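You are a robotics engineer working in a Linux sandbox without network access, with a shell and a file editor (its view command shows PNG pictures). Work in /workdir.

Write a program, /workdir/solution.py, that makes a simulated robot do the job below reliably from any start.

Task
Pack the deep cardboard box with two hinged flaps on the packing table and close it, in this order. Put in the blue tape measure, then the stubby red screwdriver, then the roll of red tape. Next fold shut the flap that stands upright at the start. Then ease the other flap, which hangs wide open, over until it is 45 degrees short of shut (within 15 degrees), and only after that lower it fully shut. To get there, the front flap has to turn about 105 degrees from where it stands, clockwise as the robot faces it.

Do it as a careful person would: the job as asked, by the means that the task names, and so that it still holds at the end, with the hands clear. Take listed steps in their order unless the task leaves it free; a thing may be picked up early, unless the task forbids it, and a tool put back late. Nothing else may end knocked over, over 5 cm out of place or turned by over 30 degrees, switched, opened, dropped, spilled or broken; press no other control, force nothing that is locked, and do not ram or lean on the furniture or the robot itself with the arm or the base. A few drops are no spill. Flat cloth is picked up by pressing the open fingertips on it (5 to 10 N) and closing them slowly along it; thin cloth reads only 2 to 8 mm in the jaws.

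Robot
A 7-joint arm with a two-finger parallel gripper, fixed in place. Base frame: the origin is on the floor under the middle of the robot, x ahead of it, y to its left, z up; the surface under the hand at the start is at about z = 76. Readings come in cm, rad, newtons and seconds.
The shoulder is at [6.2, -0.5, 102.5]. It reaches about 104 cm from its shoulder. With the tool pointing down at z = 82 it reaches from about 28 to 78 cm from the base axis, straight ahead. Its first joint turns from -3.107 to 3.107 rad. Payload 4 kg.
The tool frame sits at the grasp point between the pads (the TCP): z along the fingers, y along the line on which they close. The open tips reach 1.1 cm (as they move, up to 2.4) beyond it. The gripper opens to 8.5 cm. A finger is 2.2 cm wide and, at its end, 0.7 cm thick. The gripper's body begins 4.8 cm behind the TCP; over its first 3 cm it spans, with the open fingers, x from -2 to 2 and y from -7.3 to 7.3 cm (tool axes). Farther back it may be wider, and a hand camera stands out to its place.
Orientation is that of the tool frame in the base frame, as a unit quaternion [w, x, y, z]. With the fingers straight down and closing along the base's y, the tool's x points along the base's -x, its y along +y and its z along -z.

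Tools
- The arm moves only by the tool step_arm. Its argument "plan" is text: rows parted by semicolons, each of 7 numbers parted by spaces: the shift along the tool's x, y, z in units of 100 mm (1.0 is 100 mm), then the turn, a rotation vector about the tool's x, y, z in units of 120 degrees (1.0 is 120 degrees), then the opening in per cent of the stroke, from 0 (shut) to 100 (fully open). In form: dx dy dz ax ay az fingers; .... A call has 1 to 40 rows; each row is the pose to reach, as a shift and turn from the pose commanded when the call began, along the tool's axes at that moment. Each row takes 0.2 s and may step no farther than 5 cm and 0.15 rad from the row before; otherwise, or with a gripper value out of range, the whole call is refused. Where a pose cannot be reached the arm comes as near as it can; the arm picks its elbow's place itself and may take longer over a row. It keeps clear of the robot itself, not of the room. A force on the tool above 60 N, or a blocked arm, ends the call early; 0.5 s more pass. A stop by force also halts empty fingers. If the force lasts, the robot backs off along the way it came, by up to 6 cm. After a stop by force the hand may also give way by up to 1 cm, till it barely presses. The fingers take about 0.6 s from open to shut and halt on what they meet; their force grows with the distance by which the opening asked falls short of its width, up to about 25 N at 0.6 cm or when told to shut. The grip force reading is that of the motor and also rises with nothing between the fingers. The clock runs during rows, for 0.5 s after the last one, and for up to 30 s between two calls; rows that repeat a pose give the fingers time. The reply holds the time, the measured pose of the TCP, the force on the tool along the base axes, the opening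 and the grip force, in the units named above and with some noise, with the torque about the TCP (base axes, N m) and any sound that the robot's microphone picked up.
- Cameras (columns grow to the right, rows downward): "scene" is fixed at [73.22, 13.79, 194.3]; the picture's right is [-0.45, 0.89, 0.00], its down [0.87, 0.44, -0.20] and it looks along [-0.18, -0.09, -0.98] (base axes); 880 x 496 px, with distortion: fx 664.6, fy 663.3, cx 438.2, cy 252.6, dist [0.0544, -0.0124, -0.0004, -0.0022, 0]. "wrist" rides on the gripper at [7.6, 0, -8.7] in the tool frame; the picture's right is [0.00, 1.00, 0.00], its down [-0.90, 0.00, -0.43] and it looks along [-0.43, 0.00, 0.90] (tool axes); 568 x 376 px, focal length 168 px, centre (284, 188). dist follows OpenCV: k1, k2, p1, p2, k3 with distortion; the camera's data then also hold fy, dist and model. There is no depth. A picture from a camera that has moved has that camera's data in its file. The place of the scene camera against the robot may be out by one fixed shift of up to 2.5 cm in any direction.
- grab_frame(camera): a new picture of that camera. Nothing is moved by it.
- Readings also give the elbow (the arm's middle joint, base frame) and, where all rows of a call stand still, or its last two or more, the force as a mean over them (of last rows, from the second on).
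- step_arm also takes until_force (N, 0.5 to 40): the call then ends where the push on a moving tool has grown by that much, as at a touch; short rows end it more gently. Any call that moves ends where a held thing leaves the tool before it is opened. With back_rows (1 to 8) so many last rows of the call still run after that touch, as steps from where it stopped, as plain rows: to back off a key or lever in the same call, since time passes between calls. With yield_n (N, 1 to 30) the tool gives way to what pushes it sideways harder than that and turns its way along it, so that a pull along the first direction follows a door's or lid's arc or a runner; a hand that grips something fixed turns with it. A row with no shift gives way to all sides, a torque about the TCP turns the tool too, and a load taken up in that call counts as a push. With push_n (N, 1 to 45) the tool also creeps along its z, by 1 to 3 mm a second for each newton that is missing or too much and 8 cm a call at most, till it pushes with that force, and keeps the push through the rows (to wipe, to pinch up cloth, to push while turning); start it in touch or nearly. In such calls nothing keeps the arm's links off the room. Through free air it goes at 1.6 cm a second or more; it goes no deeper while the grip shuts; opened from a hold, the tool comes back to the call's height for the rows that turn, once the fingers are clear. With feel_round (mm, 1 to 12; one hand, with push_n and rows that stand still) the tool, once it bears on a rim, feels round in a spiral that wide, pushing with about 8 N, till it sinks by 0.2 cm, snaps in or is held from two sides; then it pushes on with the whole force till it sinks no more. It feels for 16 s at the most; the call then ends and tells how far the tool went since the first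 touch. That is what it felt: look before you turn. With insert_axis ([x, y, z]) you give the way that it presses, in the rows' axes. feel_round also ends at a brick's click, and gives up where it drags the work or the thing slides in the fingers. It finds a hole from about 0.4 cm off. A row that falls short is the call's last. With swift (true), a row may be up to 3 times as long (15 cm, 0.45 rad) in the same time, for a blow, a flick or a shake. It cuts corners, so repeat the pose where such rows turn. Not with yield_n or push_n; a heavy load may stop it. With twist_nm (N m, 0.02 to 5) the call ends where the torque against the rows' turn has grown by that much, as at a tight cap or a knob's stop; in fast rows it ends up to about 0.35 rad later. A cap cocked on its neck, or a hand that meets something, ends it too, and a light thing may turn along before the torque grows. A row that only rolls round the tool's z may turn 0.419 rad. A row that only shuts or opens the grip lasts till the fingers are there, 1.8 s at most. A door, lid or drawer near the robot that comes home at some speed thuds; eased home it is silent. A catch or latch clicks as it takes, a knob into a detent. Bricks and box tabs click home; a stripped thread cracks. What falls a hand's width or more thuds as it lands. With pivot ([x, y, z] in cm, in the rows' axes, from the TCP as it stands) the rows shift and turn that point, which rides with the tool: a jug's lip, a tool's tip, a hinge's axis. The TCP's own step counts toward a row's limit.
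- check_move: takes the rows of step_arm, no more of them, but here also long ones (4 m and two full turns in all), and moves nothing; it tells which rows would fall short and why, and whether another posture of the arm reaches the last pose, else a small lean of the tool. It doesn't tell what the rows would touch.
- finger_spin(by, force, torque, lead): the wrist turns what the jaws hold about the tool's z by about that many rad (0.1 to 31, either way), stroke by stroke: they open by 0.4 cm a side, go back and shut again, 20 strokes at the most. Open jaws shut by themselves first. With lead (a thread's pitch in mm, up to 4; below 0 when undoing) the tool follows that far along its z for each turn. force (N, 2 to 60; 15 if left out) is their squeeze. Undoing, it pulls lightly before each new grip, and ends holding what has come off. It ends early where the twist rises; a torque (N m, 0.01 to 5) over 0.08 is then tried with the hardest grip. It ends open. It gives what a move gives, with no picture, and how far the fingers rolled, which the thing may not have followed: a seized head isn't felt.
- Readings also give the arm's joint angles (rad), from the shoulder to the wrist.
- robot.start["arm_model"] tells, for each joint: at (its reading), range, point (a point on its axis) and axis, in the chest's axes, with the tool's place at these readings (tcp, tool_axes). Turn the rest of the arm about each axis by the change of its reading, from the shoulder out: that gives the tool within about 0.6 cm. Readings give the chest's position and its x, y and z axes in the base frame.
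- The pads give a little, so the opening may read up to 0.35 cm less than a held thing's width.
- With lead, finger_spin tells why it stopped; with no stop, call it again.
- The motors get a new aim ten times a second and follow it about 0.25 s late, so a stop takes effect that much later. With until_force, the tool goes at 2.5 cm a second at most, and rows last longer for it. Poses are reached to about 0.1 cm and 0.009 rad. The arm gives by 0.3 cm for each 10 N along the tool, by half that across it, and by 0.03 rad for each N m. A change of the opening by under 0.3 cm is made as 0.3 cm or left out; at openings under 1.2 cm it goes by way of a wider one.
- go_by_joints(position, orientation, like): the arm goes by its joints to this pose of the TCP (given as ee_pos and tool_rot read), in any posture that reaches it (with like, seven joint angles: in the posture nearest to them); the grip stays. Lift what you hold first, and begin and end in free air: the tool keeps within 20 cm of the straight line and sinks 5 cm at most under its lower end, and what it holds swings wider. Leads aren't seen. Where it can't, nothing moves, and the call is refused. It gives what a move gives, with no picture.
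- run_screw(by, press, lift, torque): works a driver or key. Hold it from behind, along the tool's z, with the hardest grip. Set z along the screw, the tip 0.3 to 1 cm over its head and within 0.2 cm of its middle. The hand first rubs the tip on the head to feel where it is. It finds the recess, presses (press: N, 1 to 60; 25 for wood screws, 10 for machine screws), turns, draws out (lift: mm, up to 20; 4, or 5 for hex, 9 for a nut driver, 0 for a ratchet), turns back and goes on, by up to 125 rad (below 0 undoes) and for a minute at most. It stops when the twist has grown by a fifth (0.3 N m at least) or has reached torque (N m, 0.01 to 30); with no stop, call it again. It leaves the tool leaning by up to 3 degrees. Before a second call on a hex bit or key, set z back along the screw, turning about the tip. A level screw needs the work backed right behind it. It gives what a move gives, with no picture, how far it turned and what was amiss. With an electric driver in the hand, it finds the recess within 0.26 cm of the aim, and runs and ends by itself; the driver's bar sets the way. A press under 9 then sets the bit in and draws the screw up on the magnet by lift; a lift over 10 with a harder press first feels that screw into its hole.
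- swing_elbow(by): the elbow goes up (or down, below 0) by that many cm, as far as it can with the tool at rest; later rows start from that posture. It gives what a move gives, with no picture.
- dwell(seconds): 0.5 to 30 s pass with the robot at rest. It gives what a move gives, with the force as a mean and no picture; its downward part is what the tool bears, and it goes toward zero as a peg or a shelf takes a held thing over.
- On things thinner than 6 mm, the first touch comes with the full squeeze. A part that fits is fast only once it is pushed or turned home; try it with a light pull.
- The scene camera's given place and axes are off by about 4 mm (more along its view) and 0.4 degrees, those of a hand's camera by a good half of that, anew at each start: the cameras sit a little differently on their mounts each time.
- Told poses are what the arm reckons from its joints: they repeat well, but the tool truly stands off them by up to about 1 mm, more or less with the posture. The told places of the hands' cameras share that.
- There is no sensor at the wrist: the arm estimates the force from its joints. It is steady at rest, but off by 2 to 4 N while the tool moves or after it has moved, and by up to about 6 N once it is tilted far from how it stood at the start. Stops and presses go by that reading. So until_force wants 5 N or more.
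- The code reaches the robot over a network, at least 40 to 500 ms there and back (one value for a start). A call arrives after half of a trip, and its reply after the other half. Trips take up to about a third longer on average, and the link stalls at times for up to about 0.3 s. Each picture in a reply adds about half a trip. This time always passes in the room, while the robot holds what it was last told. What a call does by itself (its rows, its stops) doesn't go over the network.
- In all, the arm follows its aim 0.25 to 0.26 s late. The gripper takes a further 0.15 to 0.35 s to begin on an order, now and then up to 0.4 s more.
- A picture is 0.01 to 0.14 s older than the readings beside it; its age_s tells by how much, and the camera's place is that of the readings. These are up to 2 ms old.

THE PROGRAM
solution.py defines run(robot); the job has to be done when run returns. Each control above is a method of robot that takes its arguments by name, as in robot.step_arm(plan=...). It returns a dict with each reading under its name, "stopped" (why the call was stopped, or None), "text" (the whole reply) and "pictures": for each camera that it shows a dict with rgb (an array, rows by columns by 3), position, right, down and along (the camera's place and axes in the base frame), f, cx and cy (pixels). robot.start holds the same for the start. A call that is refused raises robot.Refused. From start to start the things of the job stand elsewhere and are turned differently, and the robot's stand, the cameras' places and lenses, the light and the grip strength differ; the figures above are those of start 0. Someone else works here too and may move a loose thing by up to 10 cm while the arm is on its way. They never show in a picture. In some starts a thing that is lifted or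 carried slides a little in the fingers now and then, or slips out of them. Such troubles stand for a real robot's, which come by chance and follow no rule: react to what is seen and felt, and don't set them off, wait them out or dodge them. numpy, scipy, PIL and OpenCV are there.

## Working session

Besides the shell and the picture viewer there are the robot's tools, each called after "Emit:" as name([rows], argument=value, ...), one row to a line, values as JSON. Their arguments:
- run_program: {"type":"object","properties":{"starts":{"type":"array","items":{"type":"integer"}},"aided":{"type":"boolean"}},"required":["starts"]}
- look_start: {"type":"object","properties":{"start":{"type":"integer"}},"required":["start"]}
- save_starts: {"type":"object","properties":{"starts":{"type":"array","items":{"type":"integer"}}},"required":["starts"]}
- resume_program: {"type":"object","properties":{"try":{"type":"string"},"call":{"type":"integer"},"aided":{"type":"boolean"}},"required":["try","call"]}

Start 0 reads:
time_s: 0.0
ee_pos: [42.09, 20.28, 123.83]
tool_rot: [0.0, 0.001, 1.0, 0.0]
wrist_force: [0.0, 0.0, 0.0]
moment: [0.0, 0.0, 0.0]
gripper_width: 8.5
gripper_force: 0.0
joint angles: [0.377, 0.309, -0.229, 0.871, 0.075, 1.967, 2.573]
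elbow: [17.99, 4.2, 142.61]
chest position: [-0.01, 0.01, 102.49]
chest axes: [[1.0, -0.0002, 0.0], [0.0002, 1.0, 0.0], [0.0, 0.0, 1.0]]
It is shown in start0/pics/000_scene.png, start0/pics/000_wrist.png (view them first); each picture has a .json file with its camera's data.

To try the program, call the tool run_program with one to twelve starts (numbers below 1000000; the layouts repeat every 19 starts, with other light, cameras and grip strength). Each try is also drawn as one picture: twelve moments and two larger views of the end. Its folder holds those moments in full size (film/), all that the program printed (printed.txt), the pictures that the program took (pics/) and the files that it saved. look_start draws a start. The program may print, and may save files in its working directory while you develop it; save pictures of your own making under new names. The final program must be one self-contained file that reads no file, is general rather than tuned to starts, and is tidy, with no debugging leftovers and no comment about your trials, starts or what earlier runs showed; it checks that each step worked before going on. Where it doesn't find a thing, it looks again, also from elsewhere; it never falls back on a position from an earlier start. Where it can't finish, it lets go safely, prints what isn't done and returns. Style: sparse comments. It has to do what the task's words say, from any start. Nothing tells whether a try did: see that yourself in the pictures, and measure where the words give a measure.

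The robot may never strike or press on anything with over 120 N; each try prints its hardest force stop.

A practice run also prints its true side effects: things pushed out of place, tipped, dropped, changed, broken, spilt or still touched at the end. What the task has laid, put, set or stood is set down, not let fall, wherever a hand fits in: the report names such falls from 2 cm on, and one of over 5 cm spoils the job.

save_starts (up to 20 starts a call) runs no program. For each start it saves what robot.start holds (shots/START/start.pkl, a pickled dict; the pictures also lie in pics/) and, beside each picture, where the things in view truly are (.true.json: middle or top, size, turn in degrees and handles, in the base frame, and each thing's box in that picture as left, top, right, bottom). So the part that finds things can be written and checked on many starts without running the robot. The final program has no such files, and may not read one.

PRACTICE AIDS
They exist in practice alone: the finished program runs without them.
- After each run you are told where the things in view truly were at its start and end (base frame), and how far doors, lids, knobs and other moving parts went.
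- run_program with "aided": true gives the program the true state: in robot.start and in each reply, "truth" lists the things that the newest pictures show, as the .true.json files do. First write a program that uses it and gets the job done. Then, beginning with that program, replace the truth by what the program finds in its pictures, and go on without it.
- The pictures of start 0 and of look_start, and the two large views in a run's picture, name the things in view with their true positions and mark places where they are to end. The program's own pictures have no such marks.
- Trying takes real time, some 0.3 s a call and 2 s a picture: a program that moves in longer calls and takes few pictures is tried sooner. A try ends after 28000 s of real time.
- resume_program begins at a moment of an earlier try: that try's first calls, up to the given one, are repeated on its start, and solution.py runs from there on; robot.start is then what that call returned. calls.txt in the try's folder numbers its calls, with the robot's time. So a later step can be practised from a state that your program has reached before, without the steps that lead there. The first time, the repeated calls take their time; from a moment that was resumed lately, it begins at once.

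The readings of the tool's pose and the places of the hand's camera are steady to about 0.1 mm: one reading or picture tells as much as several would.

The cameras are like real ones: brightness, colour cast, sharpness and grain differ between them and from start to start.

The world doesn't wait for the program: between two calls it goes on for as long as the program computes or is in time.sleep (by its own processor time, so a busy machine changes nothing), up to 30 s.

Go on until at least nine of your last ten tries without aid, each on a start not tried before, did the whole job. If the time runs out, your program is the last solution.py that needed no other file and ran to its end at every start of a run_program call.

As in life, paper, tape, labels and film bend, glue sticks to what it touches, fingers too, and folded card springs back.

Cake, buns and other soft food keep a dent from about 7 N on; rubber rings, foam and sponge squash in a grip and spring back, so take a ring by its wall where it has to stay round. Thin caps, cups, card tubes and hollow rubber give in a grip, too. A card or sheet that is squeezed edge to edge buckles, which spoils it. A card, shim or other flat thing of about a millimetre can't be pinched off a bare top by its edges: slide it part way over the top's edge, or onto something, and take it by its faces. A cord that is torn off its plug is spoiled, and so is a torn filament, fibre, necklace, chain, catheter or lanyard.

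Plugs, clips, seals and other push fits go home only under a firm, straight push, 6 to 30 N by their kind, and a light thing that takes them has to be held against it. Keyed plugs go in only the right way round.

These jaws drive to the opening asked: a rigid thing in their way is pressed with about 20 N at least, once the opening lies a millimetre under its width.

```bash
cd /workdir; ls -laR . | head -50; cat start0/pics/*.json; nproc; free -g; python3 -c "import cv2, scipy, numpy; print(cv2.__version__, scipy.__version__, numpy.__version__)"; python3 --version
```

```text
.:
total 16
drwxr-xr-x  4 agent agent 4096 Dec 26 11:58 .
drwxr-xr-x 22 root  root  4096 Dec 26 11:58 ..
drwxr-xr-x  2 agent agent 4096 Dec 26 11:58 pics
drwxr-xr-x  3 agent agent 4096 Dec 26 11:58 start0

./pics:
total 8
drwxr-xr-x 2 agent agent 4096 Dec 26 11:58 .
drwxr-xr-x 4 agent agent 4096 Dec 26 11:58 ..

./start0:
total 12
drwxr-xr-x 3 agent agent 4096 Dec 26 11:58 .
drwxr-xr-x 4 agent agent 4096 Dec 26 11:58 ..
drwxr-xr-x 2 agent agent 4096 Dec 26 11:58 pics

./start0/pics:
total 852
drwxr-xr-x 2 agent agent   4096 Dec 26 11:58 .
drwxr-xr-x 3 agent agent   4096 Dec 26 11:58 ..
-rw-r--r-- 1 agent agent    273 Jan  1  1970 000_scene.json
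-rw-r--r-- 1 agent agent 549892 Jan  1  1970 000_scene.png
-rw-r--r-- 1 agent agent    190 Jan  1  1970 000_wrist.json
-rw-r--r-- 1 agent agent 302037 Jan  1  1970 000_wrist.png
{"position": [73.22, 13.79, 194.3], "right": [-0.4526, 0.8917, 0.0], "down": [0.8739, 0.4435, -0.1992], "along": [-0.1776, -0.0902, -0.98], "f": 664.6, "cx": 438.2, "cy": 252.6, "fy": 663.3, "dist": [0.0544, -0.0124, -0.0004, -0.0022, 0], "model": "radial", "age_s": 0.102}{"position": [34.54, 20.31, 132.6], "right": [0.0004, 1.0, 0.0009], "down": [0.903, -0.0008, 0.4295], "along": [0.4295, 0.0007, -0.903], "f": 167.7, "cx": 284.0, "cy": 188.0, "age_s": 0.101}2
               total        used        free      shared  buff/cache   available
Mem:               3           0           3           0           0           3
Swap:              0           0           0
4.12.0 1.16.1 2.3.5
Python 3.13.15
```

View /workdir/start0/pics/000_scene.png

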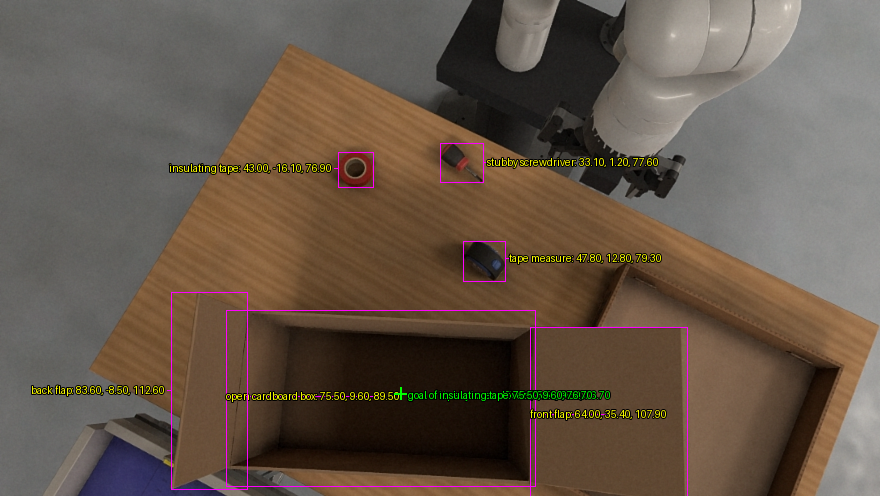

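View /workdir/start0/pics/000_wrist.png

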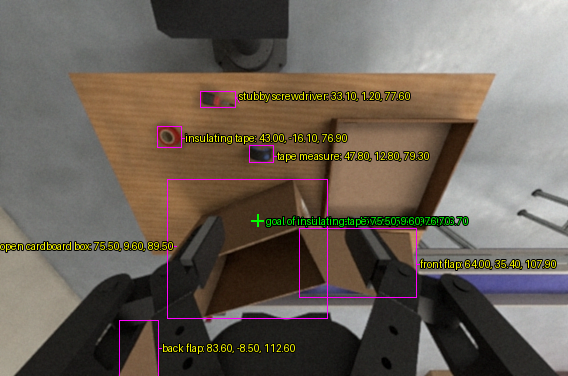

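Emit:
save_starts(starts=[0,1,2,3,4,5,6,7,8,9,10,11,12,13,14,15,16,17,18])

```text
shots/0: start.pkl, pics/000_scene.true.json, pics/000_wrist.true.json
shots/1: start.pkl, pics/000_scene.true.json, pics/000_wrist.true.json
shots/2: start.pkl, pics/000_scene.true.json, pics/000_wrist.true.json
shots/3: start.pkl, pics/000_scene.true.json, pics/000_wrist.true.json
shots/4: start.pkl, pics/000_scene.true.json, pics/000_wrist.true.json
shots/5: start.pkl, pics/000_scene.true.json, pics/000_wrist.true.json
shots/6: start.pkl, pics/000_scene.true.json, pics/000_wrist.true.json
shots/7: start.pkl, pics/000_scene.true.json, pics/000_wrist.true.json
shots/8: start.pkl, pics/000_scene.true.json, pics/000_wrist.true.json
shots/9: start.pkl, pics/000_scene.true.json, pics/000_wrist.true.json
shots/10: start.pkl, pics/000_scene.true.json, pics/000_wrist.true.json
shots/11: start.pkl, pics/000_scene.true.json, pics/000_wrist.true.json
shots/12: start.pkl, pics/000_scene.true.json, pics/000_wrist.true.json
shots/13: start.pkl, pics/000_scene.true.json, pics/000_wrist.true.json
shots/14: start.pkl, pics/000_scene.true.json, pics/000_wrist.true.json
shots/15: start.pkl, pics/000_scene.true.json, pics/000_wrist.true.json
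shots/16: start.pkl, pics/000_scene.true.json, pics/000_wrist.true.json
shots/17: start.pkl, pics/000_scene.true.json, pics/000_wrist.true.json
shots/18: start.pkl, pics/000_scene.true.json, pics/000_wrist.true.json
```

```bash
cd /workdir; ls -R shots/0; cat shots/0/pics/000_scene.true.json; echo; cat shots/0/pics/000_wrist.true.json; python3 -c "
import pickle,pprint
s=pickle.load(open('shots/0/start.pkl','rb'))
for k,v in s.items():
    if k=='pictures':
        for c,p in v.items():
            print(c,{a:(b if a!='rgb' else b.shape) for a,b in p.items()})
    else: print(k,':',pprint.pformat(v,width=200))
"
```

```text
shots/0:
pics
start.pkl

shots/0/pics:
000_scene.json
000_scene.png
000_scene.true.json
000_wrist.json
000_wrist.png
000_wrist.true.json
{"time_s": 0.0, "things": [{"name": "tape measure", "centre": [47.8, 12.8, 79.3], "size": [7.2, 3.2, 6.7], "yaw": 79.0, "tilt": 1, "foot_top_z": [76.0, 82.7], "box": [463, 241, 505, 281]}, {"name": "open cardboard box", "centre": [75.5, 9.6, 89.5], "size": [20.9, 40.0, 27.0], "yaw": -156.0, "tilt": 0, "foot_top_z": [76.0, 103.0], "box": [226, 310, 535, 486]}, {"name": "stubby screwdriver", "centre": [33.1, 1.2, 77.6], "size": [9.5, 3.6, 3.3], "yaw": 77.0, "tilt": 0, "foot_top_z": [76.0, 79.3], "handles": [[32.5, -1.3, 77.6]], "box": [440, 143, 483, 182]}, {"name": "insulating tape", "centre": [43.0, -16.1, 76.9], "size": [6.2, 6.2, 1.9], "yaw": -177.0, "tilt": 0, "foot_top_z": [76.0, 77.9], "box": [338, 152, 373, 187]}, {"name": "back flap", "centre": [83.6, -8.5, 112.6], "moves": "turns", "axis": [0.91, 0.41, 0.0], "pivot": [83.6, -8.5, 103.1], "now": 90.0, "shut_open": [0.0, 170.0], "box": [171, 292, 247, 489]}, {"name": "front flap", "centre": [64.0, 35.4, 107.9], "moves": "turns", "axis": [-0.91, -0.41, 0.0], "pivot":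 [67.5, 27.7, 103.1], "now": 150.3, "shut_open": [0.0, 170.0], "box": [530, 327, 687, 503]}]}
{"time_s": 0.0, "things": [{"name": "tape measure", "centre": [47.8, 12.8, 79.3], "size": [7.2, 3.2, 6.7], "yaw": 79.0, "tilt": 1, "foot_top_z": [76.0, 82.7], "box": [249, 145, 273, 162]}, {"name": "open cardboard box", "centre": [75.5, 9.6, 89.5], "size": [20.9, 40.0, 27.0], "yaw": -156.0, "tilt": 0, "foot_top_z": [76.0, 103.0], "box": [167, 179, 327, 318]}, {"name": "stubby screwdriver", "centre": [33.1, 1.2, 77.6], "size": [9.5, 3.6, 3.3], "yaw": 77.0, "tilt": 0, "foot_top_z": [76.0, 79.3], "handles": [[32.5, -1.3, 77.6]], "box": [200, 91, 235, 107]}, {"name": "insulating tape", "centre": [43.0, -16.1, 76.9], "size": [6.2, 6.2, 1.9], "yaw": -177.0, "tilt": 0, "foot_top_z": [76.0, 77.9], "box": [157, 126, 181, 147]}, {"name": "back flap", "centre": [83.6, -8.5, 112.6], "moves": "turns", "axis": [0.91, 0.41, 0.0], "pivot": [83.6, -8.5, 103.1], "now": 90.0, "shut_open": [0.0, 170.0], "box": [119, 320, 158, 376]}, {"name": "front flap", "centre": [64.0, 35.4, 107.9], "moves": "turns", "axis": [-0.91, -0.41, 0.0], "pivot": [67.5, 27.7, 103.1], "now": 150.3, "shut_open": [0.0, 170.0], "box": [299, 228, 416, 297]}]}stopped : None
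text : ('time_s: 0.0\n'
 'ee_pos: [42.09, 20.28, 123.83]\n'
 'tool_rot: [0.0, 0.001, 1.0, 0.0]\n'
 'wrist_force: [0.0, 0.0, 0.0]\n'
 'moment: [0.0, 0.0, 0.0]\n'
 'gripper_width: 8.5\n'
 'gripper_force: 0.0\n'
 'joint angles: [0.377, 0.309, -0.229, 0.871, 0.075, 1.967, 2.573]\n'
 'elbow: [17.99, 4.2, 142.61]\n'
 'chest position: [-0.01, 0.01, 102.49]\n'
 'chest axes: [[1.0, -0.0002, 0.0], [0.0002, 1.0, 0.0], [0.0, 0.0, 1.0]]')
time_s : 0.0
ee_pos : [42.09, 20.28, 123.83]
tool_rot : [0.0, 0.001, 1.0, 0.0]
wrist_force : [0.0, 0.0, 0.0]
moment : [0.0, 0.0, 0.0]
gripper_width : 8.5
gripper_force : 0.0
joint angles : [0.377, 0.309, -0.229, 0.871, 0.075, 1.967, 2.573]
elbow : [17.99, 4.2, 142.61]
chest position : [-0.01, 0.01, 102.49]
chest axes : [[1.0, -0.0002, 0.0], [0.0002, 1.0, 0.0], [0.0, 0.0, 1.0]]
scene {'position': array([ 73.22,  13.79, 194.3 ]), 'right': array([-0.4526,  0.8917,  0.    ]), 'down': array([ 0.8739,  0.4435, -0.1992]), 'along': array([-0.1776, -0.0902, -0.98  ]), 'f': 664.6, 'cx': 438.2, 'cy': 252.6, 'fy': 663.3, 'dist': array([ 0.0544, -0.0124, -0.0004, -0.0022,  0.    ]), 'model': 'radial', 'age_s': 0.102, 'rgb': (496, 880, 3)}
wrist {'position': array([ 34.54,  20.31, 132.6 ]), 'right': array([4.e-04, 1.e+00, 9.e-04]), 'down': array([ 9.030e-01, -8.000e-04,  4.295e-01]), 'along': array([ 4.295e-01,  7.000e-04, -9.030e-01]), 'f': 167.7, 'cx': 284.0, 'cy': 188.0, 'age_s': 0.101, 'rgb': (376, 568, 3)}
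arm_model : {'at': [0.37717, 0.30962, -0.22916, 0.87162, 0.07487, 1.96681, 2.57331],
 'axis': [[0.0, 0.0, 1.0], [-0.3683, 0.9297, 0.0], [-0.2833, -0.1122, -0.9524], [-0.5597, 0.8258, 0.0692], [-0.7784, -0.4953, -0.3858], [-0.5369, 0.8437, 0.0001], [0.0001, -0.0001, 1.0]],
 'point': [[6.0, 0.0, -12.84], [6.2, -0.5, 0.0], [12.39, 1.27, 20.04], [18.0, 4.16, 40.12], [33.86, 15.01, 48.2], [42.1, 20.27, 52.29], [42.09, 20.28, 35.54]],
 'range': [[-3.05433, 3.05433], [-2.19911, 2.19911], [-3.05433, 3.05433], [0.03491, 2.53073], [-3.05433, 3.05433], [-2.04204, 2.04204], [-3.05433, 3.05433]],
 'slides': [False, False, False, False, False, False, False],
 'tcp': [42.09, 20.29, 21.34],
 'tool_axes': [[-1.0, 0.0015, 0.0001], [0.0015, 1.0, 0.0001], [-0.0001, 0.0001, -1.0]]}
```

```bash
cd /workdir; python3 -c "
import cv2,numpy as np
for cam,cols in (('scene',2),):
  for g in range(0,19,6):
    ims=[cv2.imread(f'shots/{i}/pics/000_{cam}.png') for i in range(g,min(19,g+6))]
    print([im.shape for im in ims])
    ims=[cv2.resize(im,(880,496)) for im in ims]
    for k,im in enumerate(ims): cv2.putText(im,str(g+k),(10,30),0,1,(0,255,255),2)
    while len(ims)%cols: ims.append(np.zeros_like(ims[0]))
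    cv2.imwrite(f'/tmp/m_{cam}_{g}.png',np.vstack([np.hstack(ims[r:r+cols]) for r in range(0,len(ims),cols)]))
"
```

```text
[(496, 880, 3), (496, 880, 3), (496, 880, 3), (496, 880, 3), (496, 880, 3), (496, 880, 3)]
[(496, 880, 3), (496, 880, 3), (496, 880, 3), (496, 880, 3), (496, 880, 3), (496, 880, 3)]
[(496, 880, 3), (496, 880, 3), (496, 880, 3), (496, 880, 3), (496, 880, 3), (496, 880, 3)]
[(496, 880, 3)]
```

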